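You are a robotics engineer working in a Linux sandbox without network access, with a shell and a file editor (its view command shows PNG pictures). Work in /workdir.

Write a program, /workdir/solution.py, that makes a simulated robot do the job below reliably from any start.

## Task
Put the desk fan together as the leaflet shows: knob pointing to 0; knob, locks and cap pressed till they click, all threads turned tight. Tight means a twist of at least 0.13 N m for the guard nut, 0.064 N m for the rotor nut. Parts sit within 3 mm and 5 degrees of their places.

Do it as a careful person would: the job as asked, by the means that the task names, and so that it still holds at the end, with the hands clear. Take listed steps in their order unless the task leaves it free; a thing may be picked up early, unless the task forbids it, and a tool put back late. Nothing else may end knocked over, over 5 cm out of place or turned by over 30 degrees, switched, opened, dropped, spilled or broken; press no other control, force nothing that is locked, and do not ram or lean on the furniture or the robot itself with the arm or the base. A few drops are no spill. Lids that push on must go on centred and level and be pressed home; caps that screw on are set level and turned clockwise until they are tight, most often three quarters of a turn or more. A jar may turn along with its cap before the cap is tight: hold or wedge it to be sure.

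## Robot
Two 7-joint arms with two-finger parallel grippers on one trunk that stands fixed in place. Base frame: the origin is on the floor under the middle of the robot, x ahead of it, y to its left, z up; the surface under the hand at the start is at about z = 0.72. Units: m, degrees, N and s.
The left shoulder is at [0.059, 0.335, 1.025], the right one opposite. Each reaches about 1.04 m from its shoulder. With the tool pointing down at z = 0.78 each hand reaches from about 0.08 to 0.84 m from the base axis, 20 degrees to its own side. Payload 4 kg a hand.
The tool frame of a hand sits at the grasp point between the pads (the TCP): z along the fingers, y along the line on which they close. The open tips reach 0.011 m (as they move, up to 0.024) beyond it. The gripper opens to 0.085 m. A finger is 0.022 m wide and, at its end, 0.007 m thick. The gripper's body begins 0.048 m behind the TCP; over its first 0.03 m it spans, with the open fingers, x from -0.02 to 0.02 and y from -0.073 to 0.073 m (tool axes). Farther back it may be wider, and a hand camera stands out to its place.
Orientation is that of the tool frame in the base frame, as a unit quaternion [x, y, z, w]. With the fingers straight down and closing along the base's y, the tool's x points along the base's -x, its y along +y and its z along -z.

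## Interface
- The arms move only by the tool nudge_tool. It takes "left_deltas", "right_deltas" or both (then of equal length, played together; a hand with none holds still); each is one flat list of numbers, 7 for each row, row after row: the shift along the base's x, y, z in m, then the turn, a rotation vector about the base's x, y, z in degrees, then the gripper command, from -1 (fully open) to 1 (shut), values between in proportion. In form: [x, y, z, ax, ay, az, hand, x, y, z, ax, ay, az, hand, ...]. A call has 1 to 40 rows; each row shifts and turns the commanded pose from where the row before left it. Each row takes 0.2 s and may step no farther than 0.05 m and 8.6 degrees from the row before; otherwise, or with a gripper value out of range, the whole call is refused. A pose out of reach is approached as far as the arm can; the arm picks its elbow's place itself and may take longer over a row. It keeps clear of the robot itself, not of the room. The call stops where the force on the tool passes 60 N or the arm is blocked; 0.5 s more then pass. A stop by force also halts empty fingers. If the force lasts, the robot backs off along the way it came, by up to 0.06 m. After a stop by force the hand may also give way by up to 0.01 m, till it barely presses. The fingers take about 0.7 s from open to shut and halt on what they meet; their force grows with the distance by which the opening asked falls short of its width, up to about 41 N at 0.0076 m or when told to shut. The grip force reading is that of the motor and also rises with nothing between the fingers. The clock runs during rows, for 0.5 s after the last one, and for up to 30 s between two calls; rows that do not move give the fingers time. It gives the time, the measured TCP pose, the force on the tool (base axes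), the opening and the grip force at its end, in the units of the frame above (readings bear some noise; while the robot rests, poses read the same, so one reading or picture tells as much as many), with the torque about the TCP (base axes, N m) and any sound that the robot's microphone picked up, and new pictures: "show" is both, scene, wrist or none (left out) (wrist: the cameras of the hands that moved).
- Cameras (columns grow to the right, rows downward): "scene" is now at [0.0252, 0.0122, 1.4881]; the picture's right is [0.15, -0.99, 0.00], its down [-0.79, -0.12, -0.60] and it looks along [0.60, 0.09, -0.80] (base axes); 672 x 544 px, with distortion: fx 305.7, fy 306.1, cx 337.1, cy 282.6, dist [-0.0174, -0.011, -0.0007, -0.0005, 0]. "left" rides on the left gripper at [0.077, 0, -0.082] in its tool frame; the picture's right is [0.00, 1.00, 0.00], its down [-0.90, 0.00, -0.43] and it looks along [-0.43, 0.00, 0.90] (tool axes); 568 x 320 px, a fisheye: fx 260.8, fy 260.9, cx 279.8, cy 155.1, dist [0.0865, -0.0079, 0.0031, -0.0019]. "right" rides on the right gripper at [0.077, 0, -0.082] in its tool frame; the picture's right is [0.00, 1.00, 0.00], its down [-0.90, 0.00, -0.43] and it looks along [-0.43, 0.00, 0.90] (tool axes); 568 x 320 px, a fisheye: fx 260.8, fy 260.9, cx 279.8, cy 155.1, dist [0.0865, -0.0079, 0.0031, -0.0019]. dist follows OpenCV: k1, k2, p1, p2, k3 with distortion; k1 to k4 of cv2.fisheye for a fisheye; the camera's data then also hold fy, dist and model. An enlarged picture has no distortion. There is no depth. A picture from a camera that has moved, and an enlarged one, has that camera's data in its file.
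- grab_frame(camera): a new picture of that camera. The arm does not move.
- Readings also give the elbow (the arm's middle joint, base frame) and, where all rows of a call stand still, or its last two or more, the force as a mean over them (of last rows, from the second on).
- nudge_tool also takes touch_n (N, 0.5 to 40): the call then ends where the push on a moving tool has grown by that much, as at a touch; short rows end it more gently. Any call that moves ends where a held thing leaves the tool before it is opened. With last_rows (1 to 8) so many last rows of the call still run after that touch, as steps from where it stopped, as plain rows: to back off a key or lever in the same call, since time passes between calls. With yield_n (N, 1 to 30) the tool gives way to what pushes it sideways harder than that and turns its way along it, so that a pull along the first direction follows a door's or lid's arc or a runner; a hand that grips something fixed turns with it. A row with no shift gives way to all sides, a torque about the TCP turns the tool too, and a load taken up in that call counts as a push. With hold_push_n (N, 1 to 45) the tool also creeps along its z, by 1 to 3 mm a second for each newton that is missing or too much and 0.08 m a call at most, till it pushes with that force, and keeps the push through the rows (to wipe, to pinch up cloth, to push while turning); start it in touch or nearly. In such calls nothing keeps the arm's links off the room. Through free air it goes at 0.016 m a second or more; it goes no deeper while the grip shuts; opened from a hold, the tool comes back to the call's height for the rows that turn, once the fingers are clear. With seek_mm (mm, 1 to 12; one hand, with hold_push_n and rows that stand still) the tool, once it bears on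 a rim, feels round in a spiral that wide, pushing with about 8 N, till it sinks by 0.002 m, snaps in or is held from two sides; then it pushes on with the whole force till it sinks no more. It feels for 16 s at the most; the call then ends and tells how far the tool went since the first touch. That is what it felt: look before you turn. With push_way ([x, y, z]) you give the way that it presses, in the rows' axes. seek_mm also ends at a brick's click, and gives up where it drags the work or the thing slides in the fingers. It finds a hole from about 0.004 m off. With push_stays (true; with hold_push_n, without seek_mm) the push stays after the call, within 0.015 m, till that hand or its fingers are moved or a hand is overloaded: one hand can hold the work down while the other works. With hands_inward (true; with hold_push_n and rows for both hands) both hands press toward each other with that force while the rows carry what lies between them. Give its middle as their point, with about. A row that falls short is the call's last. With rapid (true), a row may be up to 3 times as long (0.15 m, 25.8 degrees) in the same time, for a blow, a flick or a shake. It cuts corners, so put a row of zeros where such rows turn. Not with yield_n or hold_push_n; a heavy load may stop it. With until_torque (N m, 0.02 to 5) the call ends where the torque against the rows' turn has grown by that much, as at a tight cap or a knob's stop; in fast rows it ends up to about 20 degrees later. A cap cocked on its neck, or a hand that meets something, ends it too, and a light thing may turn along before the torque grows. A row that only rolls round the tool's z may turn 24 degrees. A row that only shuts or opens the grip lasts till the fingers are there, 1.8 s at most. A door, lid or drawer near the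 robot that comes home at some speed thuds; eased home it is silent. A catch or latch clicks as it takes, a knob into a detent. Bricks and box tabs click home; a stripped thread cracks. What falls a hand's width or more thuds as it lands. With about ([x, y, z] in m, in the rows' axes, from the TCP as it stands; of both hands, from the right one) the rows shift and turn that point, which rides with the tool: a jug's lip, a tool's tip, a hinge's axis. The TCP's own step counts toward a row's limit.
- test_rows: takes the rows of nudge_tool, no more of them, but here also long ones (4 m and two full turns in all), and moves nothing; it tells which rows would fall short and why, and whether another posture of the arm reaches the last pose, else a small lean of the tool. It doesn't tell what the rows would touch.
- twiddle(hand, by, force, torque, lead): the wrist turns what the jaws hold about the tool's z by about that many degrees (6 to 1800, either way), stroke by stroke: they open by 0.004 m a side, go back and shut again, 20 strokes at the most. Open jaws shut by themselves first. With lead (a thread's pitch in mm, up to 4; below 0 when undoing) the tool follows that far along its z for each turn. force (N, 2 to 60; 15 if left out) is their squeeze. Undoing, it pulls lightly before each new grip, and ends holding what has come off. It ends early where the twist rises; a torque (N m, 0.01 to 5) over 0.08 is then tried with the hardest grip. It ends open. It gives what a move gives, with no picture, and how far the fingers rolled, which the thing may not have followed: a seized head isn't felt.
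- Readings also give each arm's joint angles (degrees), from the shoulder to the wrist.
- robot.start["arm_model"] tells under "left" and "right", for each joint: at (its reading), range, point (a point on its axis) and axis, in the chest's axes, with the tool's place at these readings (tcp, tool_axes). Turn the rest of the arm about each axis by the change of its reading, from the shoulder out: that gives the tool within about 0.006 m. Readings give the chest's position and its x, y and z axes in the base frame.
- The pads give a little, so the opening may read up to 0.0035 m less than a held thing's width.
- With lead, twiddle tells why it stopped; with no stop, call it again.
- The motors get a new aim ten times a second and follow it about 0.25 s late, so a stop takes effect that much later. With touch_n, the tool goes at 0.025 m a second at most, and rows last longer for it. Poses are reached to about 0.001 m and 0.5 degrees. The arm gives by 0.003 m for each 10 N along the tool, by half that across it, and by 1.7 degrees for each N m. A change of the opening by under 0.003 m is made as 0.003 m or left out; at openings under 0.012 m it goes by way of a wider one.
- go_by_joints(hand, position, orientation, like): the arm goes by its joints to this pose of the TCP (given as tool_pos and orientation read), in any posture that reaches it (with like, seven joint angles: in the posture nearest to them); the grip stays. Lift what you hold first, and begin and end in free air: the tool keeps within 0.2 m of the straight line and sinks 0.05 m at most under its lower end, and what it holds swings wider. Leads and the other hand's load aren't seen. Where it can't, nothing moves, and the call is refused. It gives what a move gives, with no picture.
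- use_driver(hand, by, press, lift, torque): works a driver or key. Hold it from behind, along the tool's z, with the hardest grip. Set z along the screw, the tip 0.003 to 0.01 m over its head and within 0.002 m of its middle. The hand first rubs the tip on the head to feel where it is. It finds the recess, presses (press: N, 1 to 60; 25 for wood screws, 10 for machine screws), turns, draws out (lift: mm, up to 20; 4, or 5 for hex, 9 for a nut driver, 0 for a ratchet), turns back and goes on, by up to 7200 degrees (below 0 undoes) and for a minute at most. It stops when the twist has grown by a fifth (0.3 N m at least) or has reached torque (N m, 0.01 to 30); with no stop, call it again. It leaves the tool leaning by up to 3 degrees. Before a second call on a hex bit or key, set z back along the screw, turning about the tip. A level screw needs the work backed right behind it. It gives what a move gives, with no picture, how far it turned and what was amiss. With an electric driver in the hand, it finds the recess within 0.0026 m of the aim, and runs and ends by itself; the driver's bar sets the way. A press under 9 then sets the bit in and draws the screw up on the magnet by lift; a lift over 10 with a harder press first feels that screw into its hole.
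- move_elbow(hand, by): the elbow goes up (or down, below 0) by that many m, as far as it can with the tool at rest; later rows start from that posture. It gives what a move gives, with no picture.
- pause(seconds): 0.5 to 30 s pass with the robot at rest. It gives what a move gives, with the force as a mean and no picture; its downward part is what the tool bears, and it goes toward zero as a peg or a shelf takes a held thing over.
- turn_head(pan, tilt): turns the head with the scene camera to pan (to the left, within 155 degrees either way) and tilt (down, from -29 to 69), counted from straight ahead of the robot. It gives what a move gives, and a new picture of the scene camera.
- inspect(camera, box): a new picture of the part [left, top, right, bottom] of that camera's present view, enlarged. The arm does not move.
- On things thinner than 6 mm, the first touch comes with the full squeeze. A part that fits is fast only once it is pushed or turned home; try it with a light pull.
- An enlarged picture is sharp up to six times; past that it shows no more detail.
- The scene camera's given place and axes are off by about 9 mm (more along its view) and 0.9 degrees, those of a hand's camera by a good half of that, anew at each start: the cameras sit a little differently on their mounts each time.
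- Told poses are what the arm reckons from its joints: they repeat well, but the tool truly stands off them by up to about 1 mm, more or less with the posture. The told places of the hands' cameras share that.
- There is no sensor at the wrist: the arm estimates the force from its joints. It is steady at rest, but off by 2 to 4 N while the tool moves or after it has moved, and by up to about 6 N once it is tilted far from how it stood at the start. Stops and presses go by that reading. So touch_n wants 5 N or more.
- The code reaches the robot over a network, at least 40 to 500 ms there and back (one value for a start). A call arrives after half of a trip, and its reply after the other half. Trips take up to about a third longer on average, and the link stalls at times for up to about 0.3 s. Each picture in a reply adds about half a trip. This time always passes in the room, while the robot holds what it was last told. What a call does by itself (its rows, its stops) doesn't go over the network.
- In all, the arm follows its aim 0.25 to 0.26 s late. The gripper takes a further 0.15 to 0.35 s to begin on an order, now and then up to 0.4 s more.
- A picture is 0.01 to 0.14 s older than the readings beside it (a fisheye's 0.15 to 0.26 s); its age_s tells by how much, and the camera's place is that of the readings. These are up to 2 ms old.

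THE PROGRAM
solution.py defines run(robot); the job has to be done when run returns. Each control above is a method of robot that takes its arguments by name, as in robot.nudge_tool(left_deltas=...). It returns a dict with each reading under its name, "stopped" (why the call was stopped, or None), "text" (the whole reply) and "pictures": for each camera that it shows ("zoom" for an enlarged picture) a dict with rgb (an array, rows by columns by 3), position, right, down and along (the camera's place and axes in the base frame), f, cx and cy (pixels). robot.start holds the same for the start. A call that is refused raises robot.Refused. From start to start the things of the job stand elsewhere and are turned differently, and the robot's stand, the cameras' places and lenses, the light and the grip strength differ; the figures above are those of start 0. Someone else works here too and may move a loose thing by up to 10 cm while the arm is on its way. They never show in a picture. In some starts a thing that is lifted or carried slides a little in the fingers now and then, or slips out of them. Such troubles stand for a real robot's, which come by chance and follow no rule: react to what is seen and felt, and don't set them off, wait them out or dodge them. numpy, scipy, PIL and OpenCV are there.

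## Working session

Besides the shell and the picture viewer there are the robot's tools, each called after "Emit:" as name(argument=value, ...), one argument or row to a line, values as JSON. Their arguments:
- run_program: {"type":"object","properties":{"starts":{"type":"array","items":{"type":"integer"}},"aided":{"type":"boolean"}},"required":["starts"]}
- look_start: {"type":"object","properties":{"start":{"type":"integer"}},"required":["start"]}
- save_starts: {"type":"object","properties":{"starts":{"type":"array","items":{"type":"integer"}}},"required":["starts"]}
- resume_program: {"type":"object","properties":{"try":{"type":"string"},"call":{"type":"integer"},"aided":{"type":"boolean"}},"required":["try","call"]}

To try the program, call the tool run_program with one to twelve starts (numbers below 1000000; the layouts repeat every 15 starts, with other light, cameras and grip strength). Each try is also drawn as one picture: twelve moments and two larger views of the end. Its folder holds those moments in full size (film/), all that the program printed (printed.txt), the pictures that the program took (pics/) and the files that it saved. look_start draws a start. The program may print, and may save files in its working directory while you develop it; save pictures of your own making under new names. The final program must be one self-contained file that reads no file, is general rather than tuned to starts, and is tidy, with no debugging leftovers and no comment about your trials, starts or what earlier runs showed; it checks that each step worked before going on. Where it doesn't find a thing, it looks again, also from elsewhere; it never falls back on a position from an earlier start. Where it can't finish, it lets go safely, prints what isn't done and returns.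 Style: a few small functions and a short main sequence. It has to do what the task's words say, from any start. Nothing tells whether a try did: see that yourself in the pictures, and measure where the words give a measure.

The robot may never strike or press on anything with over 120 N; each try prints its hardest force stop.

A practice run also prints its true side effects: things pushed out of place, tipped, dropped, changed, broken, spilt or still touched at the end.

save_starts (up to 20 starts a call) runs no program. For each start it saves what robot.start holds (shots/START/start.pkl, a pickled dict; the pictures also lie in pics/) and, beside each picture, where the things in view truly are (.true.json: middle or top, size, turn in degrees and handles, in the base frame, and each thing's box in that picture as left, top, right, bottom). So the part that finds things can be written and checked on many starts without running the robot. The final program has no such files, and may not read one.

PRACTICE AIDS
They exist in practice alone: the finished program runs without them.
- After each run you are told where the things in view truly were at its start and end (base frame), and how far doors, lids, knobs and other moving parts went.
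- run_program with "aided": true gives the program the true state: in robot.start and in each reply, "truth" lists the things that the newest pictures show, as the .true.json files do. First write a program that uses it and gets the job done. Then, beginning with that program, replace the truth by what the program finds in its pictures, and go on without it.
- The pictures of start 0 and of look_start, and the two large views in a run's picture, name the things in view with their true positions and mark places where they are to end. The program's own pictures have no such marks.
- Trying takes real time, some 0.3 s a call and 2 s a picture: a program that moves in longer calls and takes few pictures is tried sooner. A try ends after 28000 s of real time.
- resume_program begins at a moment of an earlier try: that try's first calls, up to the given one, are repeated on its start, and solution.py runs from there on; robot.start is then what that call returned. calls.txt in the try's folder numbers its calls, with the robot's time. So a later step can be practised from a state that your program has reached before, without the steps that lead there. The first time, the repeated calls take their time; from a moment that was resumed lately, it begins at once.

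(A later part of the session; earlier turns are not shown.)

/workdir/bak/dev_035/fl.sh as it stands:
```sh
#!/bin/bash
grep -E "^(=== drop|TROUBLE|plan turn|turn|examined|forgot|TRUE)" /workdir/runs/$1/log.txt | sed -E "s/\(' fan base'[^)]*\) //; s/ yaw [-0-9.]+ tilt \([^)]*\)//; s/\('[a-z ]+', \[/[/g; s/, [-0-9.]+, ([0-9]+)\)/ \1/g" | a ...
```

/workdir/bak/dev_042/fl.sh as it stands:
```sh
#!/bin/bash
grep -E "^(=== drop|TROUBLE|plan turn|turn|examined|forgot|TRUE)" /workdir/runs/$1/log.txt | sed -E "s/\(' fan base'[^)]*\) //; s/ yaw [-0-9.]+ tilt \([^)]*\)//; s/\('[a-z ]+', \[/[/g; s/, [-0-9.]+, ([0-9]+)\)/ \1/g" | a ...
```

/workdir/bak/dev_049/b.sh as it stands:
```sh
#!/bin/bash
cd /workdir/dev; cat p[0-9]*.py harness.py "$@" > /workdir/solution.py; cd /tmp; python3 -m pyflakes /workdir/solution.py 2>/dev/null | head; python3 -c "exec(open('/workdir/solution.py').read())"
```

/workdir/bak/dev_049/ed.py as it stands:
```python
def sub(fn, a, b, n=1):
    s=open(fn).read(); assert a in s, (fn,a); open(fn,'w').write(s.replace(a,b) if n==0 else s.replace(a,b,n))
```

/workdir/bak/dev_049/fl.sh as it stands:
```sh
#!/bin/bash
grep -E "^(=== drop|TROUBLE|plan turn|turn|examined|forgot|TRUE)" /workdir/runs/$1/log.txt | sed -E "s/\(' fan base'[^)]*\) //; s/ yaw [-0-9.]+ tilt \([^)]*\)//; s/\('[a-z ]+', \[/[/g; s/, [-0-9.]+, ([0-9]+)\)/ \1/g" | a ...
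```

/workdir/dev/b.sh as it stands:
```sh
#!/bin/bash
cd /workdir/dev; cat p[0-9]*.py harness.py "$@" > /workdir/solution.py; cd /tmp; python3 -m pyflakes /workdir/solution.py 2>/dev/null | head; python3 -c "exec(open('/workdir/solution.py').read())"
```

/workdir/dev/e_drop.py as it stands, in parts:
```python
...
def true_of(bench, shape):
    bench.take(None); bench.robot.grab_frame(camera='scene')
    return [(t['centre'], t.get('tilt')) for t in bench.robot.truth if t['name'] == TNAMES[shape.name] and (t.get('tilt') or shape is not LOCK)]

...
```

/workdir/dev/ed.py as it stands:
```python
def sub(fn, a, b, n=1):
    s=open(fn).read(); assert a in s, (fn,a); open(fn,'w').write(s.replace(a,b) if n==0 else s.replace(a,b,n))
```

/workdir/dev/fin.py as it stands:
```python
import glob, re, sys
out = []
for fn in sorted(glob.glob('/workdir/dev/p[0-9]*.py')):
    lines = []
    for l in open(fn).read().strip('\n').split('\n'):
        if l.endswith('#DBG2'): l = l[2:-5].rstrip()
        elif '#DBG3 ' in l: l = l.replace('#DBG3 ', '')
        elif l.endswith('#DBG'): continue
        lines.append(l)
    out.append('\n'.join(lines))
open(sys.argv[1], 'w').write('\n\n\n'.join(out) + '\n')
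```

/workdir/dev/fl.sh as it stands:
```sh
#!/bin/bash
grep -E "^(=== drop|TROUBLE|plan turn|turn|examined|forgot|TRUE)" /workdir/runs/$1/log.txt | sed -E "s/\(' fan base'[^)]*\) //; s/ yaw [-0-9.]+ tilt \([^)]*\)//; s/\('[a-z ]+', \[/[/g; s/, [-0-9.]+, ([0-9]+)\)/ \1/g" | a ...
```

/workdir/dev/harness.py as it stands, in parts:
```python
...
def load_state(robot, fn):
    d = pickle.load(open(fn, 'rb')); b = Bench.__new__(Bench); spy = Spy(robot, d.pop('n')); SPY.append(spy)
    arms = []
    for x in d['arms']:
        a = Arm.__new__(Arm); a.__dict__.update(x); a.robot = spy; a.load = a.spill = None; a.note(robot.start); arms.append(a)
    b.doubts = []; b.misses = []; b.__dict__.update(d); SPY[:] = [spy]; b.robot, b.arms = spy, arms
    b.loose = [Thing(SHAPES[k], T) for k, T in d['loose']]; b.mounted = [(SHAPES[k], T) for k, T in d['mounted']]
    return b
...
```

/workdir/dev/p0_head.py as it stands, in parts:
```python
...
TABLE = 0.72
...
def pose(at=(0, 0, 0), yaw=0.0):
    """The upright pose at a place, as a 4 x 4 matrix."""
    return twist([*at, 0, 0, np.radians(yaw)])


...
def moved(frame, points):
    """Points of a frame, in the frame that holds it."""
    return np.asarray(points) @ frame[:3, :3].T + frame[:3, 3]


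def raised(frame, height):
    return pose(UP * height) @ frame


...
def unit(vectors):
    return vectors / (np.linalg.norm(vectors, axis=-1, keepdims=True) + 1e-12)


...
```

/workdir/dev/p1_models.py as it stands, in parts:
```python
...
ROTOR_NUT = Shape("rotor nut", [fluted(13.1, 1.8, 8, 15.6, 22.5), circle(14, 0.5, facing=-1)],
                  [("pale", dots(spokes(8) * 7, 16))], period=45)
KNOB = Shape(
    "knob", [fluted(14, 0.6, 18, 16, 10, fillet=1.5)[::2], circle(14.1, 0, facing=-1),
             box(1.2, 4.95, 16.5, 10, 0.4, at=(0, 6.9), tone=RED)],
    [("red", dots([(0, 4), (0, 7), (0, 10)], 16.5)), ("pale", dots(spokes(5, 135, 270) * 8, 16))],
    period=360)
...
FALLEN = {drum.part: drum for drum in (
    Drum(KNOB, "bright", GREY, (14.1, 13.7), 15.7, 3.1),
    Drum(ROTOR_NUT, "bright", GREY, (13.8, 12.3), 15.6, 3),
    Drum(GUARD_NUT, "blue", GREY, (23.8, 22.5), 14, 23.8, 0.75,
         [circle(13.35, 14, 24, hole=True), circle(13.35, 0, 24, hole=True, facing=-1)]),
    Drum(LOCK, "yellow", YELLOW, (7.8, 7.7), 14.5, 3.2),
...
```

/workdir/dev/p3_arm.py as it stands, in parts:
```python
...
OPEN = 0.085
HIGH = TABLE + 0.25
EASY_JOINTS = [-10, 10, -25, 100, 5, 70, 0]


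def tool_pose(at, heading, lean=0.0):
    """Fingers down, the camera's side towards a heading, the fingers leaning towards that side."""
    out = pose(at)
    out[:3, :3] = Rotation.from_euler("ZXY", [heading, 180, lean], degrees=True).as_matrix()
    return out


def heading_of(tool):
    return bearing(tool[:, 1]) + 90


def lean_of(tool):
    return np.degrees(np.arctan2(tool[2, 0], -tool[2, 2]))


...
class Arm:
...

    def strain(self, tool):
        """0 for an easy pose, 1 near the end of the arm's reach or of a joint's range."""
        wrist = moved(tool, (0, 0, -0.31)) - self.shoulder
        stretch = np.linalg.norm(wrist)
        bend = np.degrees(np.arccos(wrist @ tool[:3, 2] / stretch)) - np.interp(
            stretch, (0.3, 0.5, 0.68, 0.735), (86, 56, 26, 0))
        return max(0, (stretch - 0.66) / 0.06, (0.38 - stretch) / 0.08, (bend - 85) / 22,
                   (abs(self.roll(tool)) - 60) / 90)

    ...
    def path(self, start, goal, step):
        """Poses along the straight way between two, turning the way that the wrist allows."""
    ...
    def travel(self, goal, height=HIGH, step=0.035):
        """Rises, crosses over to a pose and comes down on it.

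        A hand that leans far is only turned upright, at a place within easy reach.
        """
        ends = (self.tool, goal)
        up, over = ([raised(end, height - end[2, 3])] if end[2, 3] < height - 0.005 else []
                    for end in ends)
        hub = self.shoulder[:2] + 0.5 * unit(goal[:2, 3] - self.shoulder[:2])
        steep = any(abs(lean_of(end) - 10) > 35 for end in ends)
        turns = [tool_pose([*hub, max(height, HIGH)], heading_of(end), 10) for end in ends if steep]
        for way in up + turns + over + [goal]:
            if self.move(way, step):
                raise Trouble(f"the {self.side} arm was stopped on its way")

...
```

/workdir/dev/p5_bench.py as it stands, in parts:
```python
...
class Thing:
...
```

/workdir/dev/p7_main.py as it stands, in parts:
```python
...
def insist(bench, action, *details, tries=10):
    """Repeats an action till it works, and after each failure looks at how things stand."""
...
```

```bash
cd /workdir/dev; echo 'SEED=12; ORDER=[ROTOR_NUT,KNOB,GUARD_NUT,KNOB,ROTOR_NUT,GUARD_NUT,KNOB,ROTOR_NUT]' > /tmp/o.py; grep -h "=== survey\|=== s1 " /workdir/runs/053_start40{6,9}/log.txt; W=120 ./fl.sh 054_start402
```

```text
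=== survey call 59 t=130
=== s1 call 132 t=282
=== survey call 67 t=120
=== s1 call 143 t=258

=== drop lock
TROUBLE dropped on purpose 275
ex lock (734,-90,724) tilt 0 score 0.97 ring 0.04 end -1.00 True [0.736, -0.089], 0.724 0 [0.737, -0.135], 0.724 0
=== drop lock
TROUBLE dropped on purpose 306
ex lock (732,-166,732) tilt 92 score 0.81 ring 0.85 end -0.61 False [0.736, -0.173], 0.721 90 [0.737, -0.135], 0.724 0 [
ex lock (732,-165,734) tilt 91 score 0.60 ring 0.87 end 0.64 False [0.736, -0.173], 0.721 90 [0.737, -0.135], 0.724 0 [0
pl lock 8.8 right lean 40 roll 6 width 14 at (732,-165,734)
turn to lean 25 roll -0 room 30 (491,333,732)
ex lock (490,334,733) tilt 93 score 0.54 ring 0.28 end -0.60 False [0.497, 0.331], 0.721 90
pl lock 0.6 left lean -30 roll -33 width 16 at (490,334,733)
turn to lean 63 roll 41 room 10 (618,418,724)
ex lock (617,418,724) tilt 0 score 0.95 ring 0.22 end 1.00 True [0.618, 0.418], 0.724 0
=== drop cap
TROUBLE dropped on purpose 401
ex cap (703,-153,740) tilt 179 score 0.95 ring 0.83 end 1.00 False [0.704, -0.152], 0.724 180
ex cap (702,-153,740) tilt 179 score 0.96 ring 0.82 end 1.00 False [0.704, -0.152], 0.724 180
pl cap 3.2 right lean -40 roll -114 width 42 at (702,-153,740)
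turn to lean 86 roll -0 room 9 (604,-128,776)
ex cap (653,-107,740) tilt 179 score 0.97 ring 0.79 end 1.00 False [0.655, -0.106], 0.724 180
ex cap (653,-107,736) tilt 180 score 0.97 ring 0.57 end -1.00 False [0.655, -0.106], 0.724 180
pl cap 3.1 right lean -40 roll -95 width 42 at (653,-107,736)
turn to lean 86 roll 0 room 6 (629,-216,777)
ex cap (698,-208,736) tilt 180 score 1.04 ring 0.61 end -1.00 False [0, -0.207], 0.724 180
ex cap (698,-208,740) tilt 179 score 1.03 ring 0.80 end 1.00 False [0, -0.207], 0.724 180
pl cap 3.0 right lean -40 roll 100 width 42 at (698,-208,740)
turn to lean 85 roll 0 room 6 (629,-216,774)
ex cap (593,-231,724) tilt 0 score 0.94 ring 0.05 end 1.00 True [0.594, -0.23], 0.724 0
=== drop lock
TROUBLE dropped on purpose 540
ex lock (564,473,730) tilt 90 score 0.70 ring 0.89 end 0.67 False [0.558, 0.473], 0.721 90
ex lock (564,473,730) tilt 89 score 0.72 ring 0.91 end -0.62 False [0.558, 0.473], 0.721 90
pl lock 8.0 left lean -0 roll 79 width 14 at (564,473,730)
turn to lean 25 roll 0 room 21 (509,-130,731)
ex lock (504,-133,732) tilt 92 score 0.74 ring 0.41 end -0.53 False [0.51, -0.128], 0.721 90
pl lock 7.2 right lean 10 roll 21 width 16 at (504,-133,732)
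turn to lean 10 roll -0 room 29 (538,-128,732)
ex lock (539,-127,731) tilt 90 score 0.79 ring 0.29 end 0.68 False [0.548, -0.123], 0.721 90
pl lock 0.8 right lean -20 roll -0 width 16 at (539,-127,731)
turn to lean 63 roll 41 room 10 (574,-126,725)
ex lock (573,-128,724) tilt 0 score 1.53 ring 0.15 end -1.00 True [0.575, -0.127], 0.724 0
=== drop cap
TROUBLE dropped on purpose 653
ex cap (587,-194,724) tilt 0 score 0.96 ring 0.06 end 1.00 True [0.589, -0.192], 0.724 0
=== drop lock
TROUBLE dropped on purpose 683
ex lock (590,-88,731) tilt 91 score 0.76 ring 0.42 end -0.62 False [0, -0.087], 0.721 90
ex lock (598,-81,736) tilt 92 score 0.62 ring 0.37 end 0.65 False [0, -0.087], 0.721 90
pl lock 0.6 right lean -30 roll -115 width 16 at (598,-81,736)
turn to lean 62 roll 41 room 5 (541,-128,726)
ex lock (548,-132,731) tilt 92 score 0.76 ring 0.83 end -0.67 False [0.543, -0.128], 0.721 90
pl lock 0.6 right lean -30 roll 130 width 16 at (548,-132,731)
turn to lean 62 roll 42 room 4 (541,-128,728)
ex lock (537,-136,724) tilt 0 score 1.52 ring 0.16 end -1.00 True [0.539, -0.135], 0.724 0
=== drop lock
TROUBLE dropped on purpose 780
ex lock (525,-112,724) tilt 0 score 0.95 ring 0.08 end -1.00 True [0.526, -0.111], 0.724 0
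=== drop cap
TROUBLE dropped on purpose 809
ex cap (556,-142,737) tilt 180 score 0.98 ring 0.62 end -1.00 False [0.558, -0.141], 0.724 180
ex cap (556,-142,737) tilt 180 score 0.97 ring 0.63 end -1.00 False [0.558, -0.141], 0.724 180
pl cap 3.2 right lean -40 roll -58 width 42 at (556,-142,737)
turn to lean 86 roll -0 room 10 (627,-189,776)
ex cap (600,-196,723) tilt 0 score 1.04 ring 0.02 end 1.00 True [0.602, -0.195], 0.724 0
```

```bash
cd /workdir/dev; cat /tmp/o.py; ./b.sh e_drop.py /tmp/o.py; tail -3 /workdir/solution.py
```

```text
SEED=12; ORDER=[ROTOR_NUT,KNOB,GUARD_NUT,KNOB,ROTOR_NUT,GUARD_NUT,KNOB,ROTOR_NUT]
        print(shape.name, res, n, bench.robot.n, true_of(bench, shape))
        if res != 'ok': ORDER[:] = [s if s is not shape else CAP if shape is not CAP else LOCK for s in ORDER]
SEED=12; ORDER=[ROTOR_NUT,KNOB,GUARD_NUT,KNOB,ROTOR_NUT,GUARD_NUT,KNOB,ROTOR_NUT]
```

Emit:
resume_program(
  try="053_start409",
  call=67,
  aided=true,
)

```text
start 409: the program ran to its end; ended at 1069 s after 505 calls; force stops 0; side effects: none; picture: runs/055_start409/film.png
truly, at the start (base frame, m): desk fan base middle [0.515, 0.122, 0.798], turned -94.0 degrees; rear fan guard middle [0.488, 0.356, 0.753], turned -86.0 degrees; fan rotor middle [0.683, 0.404, 0.737], turned -41.0 degrees; front fan guard middle [0.494, -0.158, 0.748], turned -89.0 degrees; speed knob middle [0.651, -0.062, 0.732], turned -30.0 degrees; guard nut middle [0.646, 0.278, 0.731], turned -86.0 degrees; rotor nut middle [0.721, 0.283, 0.732], turned -86.0 degrees; guard lock middle [0.679, -0.126, 0.731], turned -160.0 degrees; guard lock middle [0.617, -0.192, 0.731], turned -175.0 degrees; guard lock middle [0.671, -0.167, 0.731], turned 136.0 degrees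; guard lock middle [0.625, -0.239, 0.731], turned 136.0 degrees; centre cap middle [0.688, -0.249, 0.73], turned -154.0 degrees; guard draining tray middle [0.582, -0.156, 0.726], turned -89.0 degrees; rotor draining tray middle [0.576, 0.362, 0.726], turned -86.0 degrees; desk fan leaflet middle [0.921, -0.095, 0.853], turned -88.0 degrees
truly, at the end (base frame, m): desk fan base middle [0.515, 0.122, 0.798], turned -94.0 degrees; rear fan guard middle [0.488, 0.356, 0.753], turned -86.0 degrees; fan rotor middle [0.683, 0.404, 0.737], turned -41.0 degrees; front fan guard middle [0.494, -0.158, 0.748], turned -89.0 degrees; speed knob middle [0.673, -0.129, 0.732], turned -150.0 degrees; guard nut middle [0.645, 0.275, 0.731], turned -74.0 degrees; rotor nut middle [0.63, -0.054, 0.732], turned -74.0 degrees; guard lock middle [0.699, -0.132, 0.731], turned -164.0 degrees; guard lock middle [0.617, -0.192, 0.731], turned -175.0 degrees; guard lock middle [0.671, -0.167, 0.731], turned 136.0 degrees; guard lock middle [0.625, -0.239, 0.731], turned 136.0 degrees; centre cap middle [0.688, -0.249, 0.73], turned -154.0 degrees; cabinet top panel middle [0.484, -0.715, 0.74], turned -94.0 degrees; rotor draining tray middle [0.576, 0.362, 0.726], turned -86.0 degrees; right pink door pivot pin middle [0.658, 0.799, 0.866], slid to -0.0 (shut 0.0, open 0.008)
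truly, parts that move: right pink door pivot pin slides from 0 (shut) to 8 (open) mm: -0 at the start, -0 to -0 on the way, -0 at the end; left pink door pivot pin slides from 0 (shut) to 8 (open) mm: -0 at the start, -0 to -0 on the way, -0 at the end; left teal door pivot pin slides from 0 (shut) to 8 (open) mm: -0 at the start, -0 to -0 on the way, -0 at the end; right orange cabinet door turns from 0 (shut) to 150 (open) degrees: 0 at the start, 0 to 0 on the way, 0 at the end
rotor nut ok 67 90 [([0.721, 0.283, 0.732], 0)]
knob ok 94 157 [([0.641, -0.08, 0.732], 0)]
guard nut ok 161 184 [([0.644, 0.277, 0.731], 0)]
knob ok 188 215 [([0.659, -0.125, 0.732], 0)]
Trying again: the fingers missed the rotor nut.
Trying again: the fingers missed the rotor nut.
Trying again: the fingers missed the rotor nut.
Trying again: the fingers missed the rotor nut.
rotor nut ok 219 481 [([0.64, -0.08, 0.732], 0)]
guard nut ok 485 508 [([0.645, 0.275, 0.731], 0)]
knob ok 512 539 [([0.673, -0.129, 0.732], 0)]
rotor nut ok 543 568 [([0.63, -0.054, 0.732], 0)]
```

```bash
cd /workdir/dev; W=125 ./fl.sh 055_start409 | sed -n '/purpose 23/,/drop guard/p' | head -40; grep -B1 "TROUBLE the fingers missed" /workdir/runs/055_start409/log.txt | grep -oE "#[0-9]+ .*g=[0-9.]+" | sed -E 's/ T=\[[^]]*\]//'
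```

```text
TROUBLE dropped on purpose 232
ex rotor nut (707,131,735) tilt 180 score 0.98 ring 0.95 end -1.00 False [0.707, 0.132], 0.72 180
ex rotor nut (707,131,735) tilt 180 score 0.98 ring 0.98 end -1.00 False [0.707, 0.132], 0.72 180
pl rotor nut 1.3 left lean -40 roll -101 width 28 at (707,131,735)
turn to lean 45 roll -41 room 14 (698,-71,738)
ex rotor nut (702,-70,736) tilt 90 score 0.43 ring 0.87 end -0.56 False [0.704, -0.077], 0.718 90
pl rotor nut 0.7 right lean -20 roll -94 width 28 at (702,-70,736)
TROUBLE the fingers missed the rotor nut 291
ex rotor nut (702,-69,736) tilt 91 score 0.42 ring 0.95 end -0.57 False [0.704, -0.077], 0.718 90
ex rotor nut (702,-69,736) tilt 90 score 0.47 ring 0.98 end -0.57 False [0.704, -0.077], 0.718 90
pl rotor nut 0.7 right lean -20 roll -93 width 28 at (702,-69,736)
TROUBLE the fingers missed the rotor nut 328
ex rotor nut (702,-69,736) tilt 89 score 0.42 ring 0.88 end -0.56 False [0.704, -0.077], 0.718 90
ex rotor nut (702,-69,736) tilt 90 score 0.42 ring 0.96 end -0.57 False [0.704, -0.077], 0.718 90
pl rotor nut 0.8 right lean -20 roll -94 width 28 at (702,-69,736)
TROUBLE the fingers missed the rotor nut 365
ex rotor nut (702,-69,736) tilt 90 score 0.42 ring 0.89 end -0.56 False [0.704, -0.077], 0.718 90
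ex rotor nut (702,-69,736) tilt 89 score 0.38 ring 0.91 end -0.56 False [0.704, -0.077], 0.718 90
pl rotor nut 0.7 right lean -20 roll -93 width 28 at (702,-69,736)
TROUBLE the fingers missed the rotor nut 402
ex rotor nut (702,-69,739) tilt 90 score 0.51 ring 0.26 end 0.61 False [0.704, -0.077], 0.718 90
ex rotor nut (702,-69,736) tilt 90 score 0.43 ring 0.90 end -0.56 False [0.704, -0.077], 0.718 90
pl rotor nut 8.2 right lean 10 roll -5 width 16 at (702,-69,736)
turn to lean 25 roll -0 room 16 (732,-190,738)
ex rotor nut (730,-190,739) tilt 91 score 0.50 ring 0.98 end -0.65 False [0.733, -0.197], 0.718 90
pl rotor nut 0.8 right lean -20 roll -89 width 28 at (730,-190,739)
turn to lean 63 roll -61 room 4 (640,-78,726)
ex rotor nut (640,-79,724) tilt 0 score 0.55 ring 0.00 end -1.00 True [0.64, -0.08], 0.724 0
=== drop guard nut
#291 527s nudge r  p=[686.1,-78.6,853.9] h=-11.4 F=[-1.6,1.2,2.2] w=0.0 g=29.6
#328 607s nudge r  p=[685.7,-77.6,857.0] h=-9.5 F=[-1.8,2.2,2.0] w=0.0 g=26.1
#365 688s nudge r  p=[684.7,-79.7,854.8] h=-12.0 F=[-0.7,2.0,1.7] w=0.0 g=28.2
#402 760s nudge r  p=[685.4,-77.2,857.0] h=-8.7 F=[-1.5,1.2,2.2] w=0.0 g=30.4
```

```bash
cd /workdir/runs/055_start409; sed -n '/#27[6-9] /,/TROUBLE the fingers missed/p' log.txt | sed -n '1,/TROUBLE/p' | grep -E "^  #|^plan|^fit" | sed -E 's/ T=\[[^]]*\]//; s/ moved.*//' | cut -c1-260 | tail -22
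```

```text
  #278 495s nudge r  p=[660.1,-97.0,970.3] h=21.7 F=[-0.9,2.0,0.8] w=85.1 g=0.1 q=[10,37,-20,74,16,51,-11]
  #279 499s nudge r  p=[661.9,-57.1,970.1] h=121.6 F=[-0.8,2.2,0.5] w=85.1 g=0.0 q=[16,59,-37,30,31,96,88]
  #280 501s nudge r  p=[661.0,-58.5,790.2] h=121.6 F=[-0.9,1.0,1.8] w=85.1 g=0.1 q=[12,66,-36,50,34,72,81]
fit f0281_90_rotornut 0.60 (703.1,-69.8,736.5) yaw -72.8 tilt (16.9,-54.7)
fit f0281_91_rotornut 0.54 (702.7,-70.0,736.2) yaw -72.6 tilt (17.1,-54.7)
fit f0281_92_underside 0.87 (702.5,-70.2,736.8) yaw -72.6 tilt (17.1,-54.7)
plan turn rotor nut 0.7 right lean -20 roll -94 width 28 at (702.7,-70.0,736.2) yaw -72.6 tilt (17.1,-54.7)
  #282 503s nudge r  p=[661.1,-57.8,970.7] h=121.4 F=[0.9,0.1,1.1] w=40.0 g=0.1 q=[16,58,-36,32,30,95,87]
  #283 505s nudge r  p=[673.7,-67.2,970.7] h=63.8 F=[-0.6,2.4,-0.3] w=40.0 g=0.0 q=[24,69,-25,3,29,112,40] right hand out of reach, approached as far as the arm can: row 9 (row 9: joint 4 at its end (1 is at the shoulder); short by 0.002 m and 5.0 degrees)
  #284 508s nudge r  p=[673.4,-68.5,961.5] h=56.9 F=[-2.1,2.0,-0.9] w=40.0 g=0.1 q=[24,71,-31,1,34,113,33] right hand out of reach, approached as far as the arm can: row 2 (row 2: joint 4 at its end (1 is at the shoulder); short by 0.008 m and 7.0 degrees)
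fit f0285_93_rotornut 0.67 (702.5,-69.8,736.3) yaw -73.3 tilt (16.5,-54.9)
fit f0285_94_rotornut 0.66 (702.6,-69.7,736.6) yaw -74.1 tilt (15.7,-55.1)
  #286 509s nudge r  p=[673.5,-69.4,957.5] h=53.2 F=[-1.3,2.6,0.1] w=40.0 g=0.1 q=[24,71,-31,2,34,113,29] right hand out of reach, approached as far as the arm can: row 1 (row 1: joint 4 at its end (1 is at the shoulder); short by 0.004 m and 3.0 degrees)
  #287 515s nudge r {'touch_n': 8} p=[672.9,-70.8,941.5] h=43.4 F=[-0.9,3.1,1.5] w=40.0 g=0.0 q=[24,72,-20,1,24,113,20] right hand out of reach, approached as far as the arm can: row 4 (row 4: joint 4, 6 at its end (1 is at the shoulder); short by 0.005 m and 
  #288 520s nudge r {'touch_n': 7} p=[673.5,-73.3,923.6] h=32.7 F=[-1.4,1.6,1.7] w=40.0 g=0.1 q=[23,73,-6,1,8,113,10] right hand out of reach, approached as far as the arm can: row 7 (row 7: joint 4, 6 at its end (1 is at the shoulder); short by 0.004 m and 2.
  #289 526s nudge r {'touch_n': 7} p=[686.1,-78.6,853.6] h=-11.5 F=[-1.6,1.1,2.1] w=40.0 g=0.0 q=[21,70,19,22,-26,96,-26]
fit f0290_95_rotornut 0.64 (701.9,-69.8,736.9) yaw -73.3 tilt (16.4,-54.9)
fit f0290_96_rotornut 0.67 (701.4,-69.7,736.0) yaw -73.3 tilt (16.5,-54.9)
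fit f0290_97_rotornut 0.67 (701.3,-69.7,735.7) yaw -73.3 tilt (16.5,-54.9)
fit f0290_98_rotornut 0.61 (701.8,-69.8,736.5) yaw -73.3 tilt (16.4,-54.9)
fit f0290_99_rotornut 0.63 (702.3,-69.6,737.1) yaw -73.7 tilt (16.1,-55.0)
  #291 527s nudge r  p=[686.1,-78.6,853.9] h=-11.4 F=[-1.6,1.2,2.2] w=0.0 g=29.6 q=[21,70,19,22,-26,96,-26]
```

```bash
cd /workdir/runs; grep -c "out of reach" 040_*/log.txt 053_*/log.txt 054_*/log.txt 055_*/log.txt | sed 's/_start/:/; s/.log.txt//' | tr '\n' ' '; echo; grep -h "out of reach" 040_*/log.txt 053_*/log.txt 054_*/log.txt | sed -E 's/ F=.*q=/ /; s/(left|right) hand out of reach, approached as far as the arm can://; s/\(1 is at the shoulder\)//' | cut -c1-190 | head -20
```

```text
040:200:0 040:201:0 040:202:0 040:203:0 040:204:0 040:205:0 040:206:0 040:207:0 053:400:0 053:401:0 053:402:0 053:403:0 053:404:0 053:405:0 053:406:0 053:407:0 053:408:0 053:409:0 053:410:1 053:411:0 054:402:0 055:409:28 
  #461 1171s nudge r  p=[752.1,-300.1,970.7] h=88.9 [-2,69,-16,2,6,108,87]  row 14 (row 14: joint 4 at its end ; short by 0.009 m and 1.0 degrees)
```

```bash
cd /workdir/dev; python3 - <<'EOF'
exec(open('ed.py').read())
f='p3_arm.py'
sub(f,'''    def strain(self, tool):
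        """0 for an easy pose, 1 near the end of the arm's reach or of a joint's range."""
        wrist = moved(tool, (0, 0, -0.31)) - self.shoulder
''','''    def wrist(self, tool):
        """Where the wrist is in a pose, counted from the shoulder."""
        return moved(tool, (0, 0, -0.31)) - self.shoulder

    def drawn_in(self, tool):
        """A pose, drawn back towards the shoulder as far as it is beyond the arm's reach."""
        wrist = self.wrist(tool)
        excess = np.linalg.norm(wrist[:2]) - np.sqrt(max(SPAN ** 2 - wrist[2] ** 2, 0))
        return pose([*-max(excess, 0) * unit(wrist[:2]), 0]) @ tool

    def strain(self, tool):
        """0 for an easy pose, 1 near the end of the arm's reach or of a joint's range."""
        wrist = self.wrist(tool)
''')
sub(f,'''HIGH = TABLE + 0.25
''','''HIGH = TABLE + 0.25
SPAN = 0.72
''')
sub(f,'''        A hand that leans far is only turned upright, at a place within easy reach.
''','''        A hand that leans far, or would turn out of reach, is turned upright at an easy place.
''')
sub(f,'''        up, over = ([raised(end, height - end[2, 3])] if end[2, 3] < height - 0.005 else []
                    for end in ends)
''','''        up, over = ([self.drawn_in(raised(end, height - end[2, 3]))]
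                    if end[2, 3] < height - 0.005 else [] for end in ends)
        direct = self.path((up or ends)[0], (over or ends)[-1], step)
''')
sub(f,'''        steep = any(abs(lean_of(end) - 10) > 35 for end in ends)
        turns = [tool_pose([*hub, max(height, HIGH)], heading_of(end), 10) for end in ends if steep]
''','''        hard = (any(abs(lean_of(end) - 10) > 35 for end in ends)
                or any(np.linalg.norm(self.wrist(way)) > SPAN + 0.005 for way in direct[1:-1]))
        turns = [tool_pose([*hub, max(height, HIGH)], heading_of(end), 10) for end in ends if hard]
''')
EOF
cat > /tmp/o.py <<'EOF'
def run(robot):
    b = load_state(robot, '/workdir/runs/053_start409/state_survey.pkl'); b.robot.n = 268
    b.loose = [t for t in b.loose if t.shape not in (ROTOR_NUT, KNOB)]
    b.loose += [Thing(KNOB, pose((0.659, -0.125, 0.724))), Thing(FALLEN[ROTOR_NUT], pose((0.702, -0.07, 0.724), -73) @ FALLEN[ROTOR_NUT].stances[2])]
    insist(b, stand_up, ROTOR_NUT); print(b.robot.n, true_of(b, ROTOR_NUT))
EOF
./b.sh e_drop.py /tmp/o.py; sed -n '/^turn to lean 45/,/^examined/p' /workdir/runs/055_start409/log.txt | grep -oE "^  #[0-9]+ [0-9]+s .* w=[0-9.]+" | sed -E 's/ F=.*w=/ w=/' | head -12
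```

```text
  #263 455s nudge l  p=[697.9,119.1,969.8] h=-119.8 w=28.0
  #264 458s nudge l  p=[483.2,70.6,970.2] h=-120.2 w=28.0
  #265 460s nudge l  p=[484.0,71.8,969.5] h=-72.9 w=28.0
  #266 463s nudge l  p=[696.0,-60.8,968.9] h=-72.5 w=28.0
  #267 466s nudge l  p=[697.0,-61.9,773.4] h=-73.2 w=28.0
  #268 470s nudge l {'touch_n': 6} p=[697.1,-62.0,755.8] h=-72.7 w=28.0
  #269 471s nudge l  p=[697.1,-61.9,755.8] h=-72.7 w=34.7
  #270 474s nudge l  p=[697.7,-62.3,970.3] h=-72.6 w=34.7
  #271 479s nudge l  p=[503.3,563.2,970.3] h=-72.7 w=34.7
  #272 482s nudge l  p=[503.6,562.7,970.9] h=30.2 w=34.7
  #273 484s nudge l  p=[379.7,500.1,1039.5] h=29.8 w=34.7
  #274 486s go_by l {'hand': 'left','position': [0.38,0.5,1.04],'like': [-10,10,-25,100,5,70,0],'orientation': [0.9659258262890682,0.2588190451025207,1.5848095757158822e-17,5.914589856893348e-17]} p=[379.7,499.7,1039.8] h=29.8 w=34.7
```

Emit:
resume_program(
  try="055_start409",
  call=270,
  aided=true,
)

```text
start 409: the program ran to its end; ended at 559 s after 41 calls; force stops 0; side effects: none; picture: runs/056_start409/film.png
truly, at the start (base frame, m): desk fan base middle [0.515, 0.122, 0.798], turned -94.0 degrees; rear fan guard middle [0.488, 0.356, 0.753], turned -86.0 degrees; fan rotor middle [0.683, 0.404, 0.737], turned -41.0 degrees; front fan guard middle [0.494, -0.158, 0.748], turned -89.0 degrees; speed knob middle [0.651, -0.062, 0.732], turned -30.0 degrees; guard nut middle [0.646, 0.278, 0.731], turned -86.0 degrees; rotor nut middle [0.721, 0.283, 0.732], turned -86.0 degrees; guard lock middle [0.679, -0.126, 0.731], turned -160.0 degrees; guard lock middle [0.617, -0.192, 0.731], turned -175.0 degrees; guard lock middle [0.671, -0.167, 0.731], turned 136.0 degrees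; guard lock middle [0.625, -0.239, 0.731], turned 136.0 degrees; centre cap middle [0.688, -0.249, 0.73], turned -154.0 degrees; guard draining tray middle [0.582, -0.156, 0.726], turned -89.0 degrees; rotor draining tray middle [0.576, 0.362, 0.726], turned -86.0 degrees; desk fan leaflet middle [0.921, -0.095, 0.853], turned -88.0 degrees
truly, at the end (base frame, m): desk fan base middle [0.515, 0.122, 0.798], turned -94.0 degrees; rear fan guard middle [0.488, 0.356, 0.753], turned -86.0 degrees; fan rotor middle [0.683, 0.404, 0.737], turned -41.0 degrees; front fan guard middle [0.494, -0.158, 0.748], turned -89.0 degrees; speed knob middle [0.659, -0.125, 0.732], turned -150.0 degrees; guard nut middle [0.644, 0.277, 0.731], turned -78.0 degrees; rotor nut middle [0.641, -0.08, 0.732], turned -82.0 degrees; guard lock middle [0.68, -0.127, 0.731], turned -159.0 degrees; guard lock middle [0.617, -0.192, 0.731], turned -175.0 degrees; guard lock middle [0.671, -0.167, 0.731], turned 136.0 degrees; guard lock middle [0.625, -0.239, 0.731], turned 136.0 degrees; centre cap middle [0.688, -0.249, 0.73], turned -154.0 degrees; cabinet top panel middle [0.484, -0.715, 0.74], turned -94.0 degrees; rotor draining tray middle [0.576, 0.362, 0.726], turned -86.0 degrees; right pink door pivot pin middle [0.658, 0.799, 0.866], slid to -0.0 (shut 0.0, open 0.008); right pink door handle screw middle [0.691, 0.783, 0.884], turned to 0.0 degrees (shut 0.0, open 720.0)
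truly, parts that move: left teal door pivot pin slides from 0 (shut) to 8 (open) mm: -0 at the start, -0 to -0 on the way, -0 at the end; right pink door pivot pin slides from 0 (shut) to 8 (open) mm: -0 at the start, -0 to -0 on the way, -0 at the end; right pink door handle screw turns from 0 (shut) to 720 (open) degrees: 0 at the start, 0 to 0 on the way, 0 at the end
305 [([0.641, -0.08, 0.732], 0)]
```

```bash
cd /workdir/dev; W=125 ./fl.sh 056_start409; echo; grep -c "out of reach" /workdir/runs/056_start409/log.txt
```

```text
ex rotor nut (702,-69,736) tilt 89 score 0.48 ring 0.98 end -0.56 False [0.704, -0.077], 0.718 90
pl rotor nut 0.7 right lean -20 roll -94 width 28 at (702,-69,736)
turn to lean 63 roll -61 room 4 (641,-79,725)
ex rotor nut (641,-80,724) tilt 0 score 0.58 ring 0.00 end -1.00 True [0.641, -0.08], 0.724 0

0
```

```bash
cd /workdir/dev; rm -rf /workdir/bak/dev_056; cp -r /workdir/dev /workdir/bak/dev_056; python3 fin.py /workdir/solution.py; cd /tmp; wc /workdir/solution.py; awk 'length>100{print NR": "length": "$0}' /workdir/solution.py; grep -n -i -E "DBG|log\(|open\(|pickle|truth|trial|earlier|PLANS|\btr\(|save_state" /workdir/solution.py | grep -v "np.log"; python3 - <<'EOF'
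import ast, builtins, re
s=open('/workdir/solution.py').read(); t=ast.parse(s); g={}; exec(s,g)
bound={n.id for n in ast.walk(t) if isinstance(n,ast.Name) and not isinstance(n.ctx,ast.Load)}|{n.arg for n in ast.walk(t) if isinstance(n,ast.arg)}|{n.name for n in ast.walk(t) if isinstance(n,(ast.FunctionDef,ast.ClassDef,ast.ExceptHandler))}
print('undefined:',{n.id for n in ast.walk(t) if isinstance(n,ast.Name)}-bound-set(g)-set(dir(builtins)))
print('unused:',[n for n in g if not n.startswith('__') and len(re.findall(r'\b'+n+r'\b',s))<2])
for f in ast.walk(t):
    if isinstance(f,ast.FunctionDef):
        st={n.id for n in ast.walk(f) if isinstance(n,ast.Name) and isinstance(n.ctx,ast.Store)}|{a.arg for a in f.args.args}; ld={n.id for n in ast.walk(f) if isinstance(n,ast.Name) and isinstance(n.ctx,ast.Load)}
        if st-ld-{'_','self'}: print(f.name, st-ld)
EOF
```

```text
 1619  9840 76803 /workdir/solution.py
1042:    plans = [[plan(bench, thing, step) for thing in things] for step in steps]
1043:    pairs = zip(*linear_sum_assignment([[way.cost ** 2 for way in row] for row in plans]))
1044:    return min((plans[row][column] for row, column in pairs), key=lambda way: way.cost)
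undefined: set()
unused: ['run']
```

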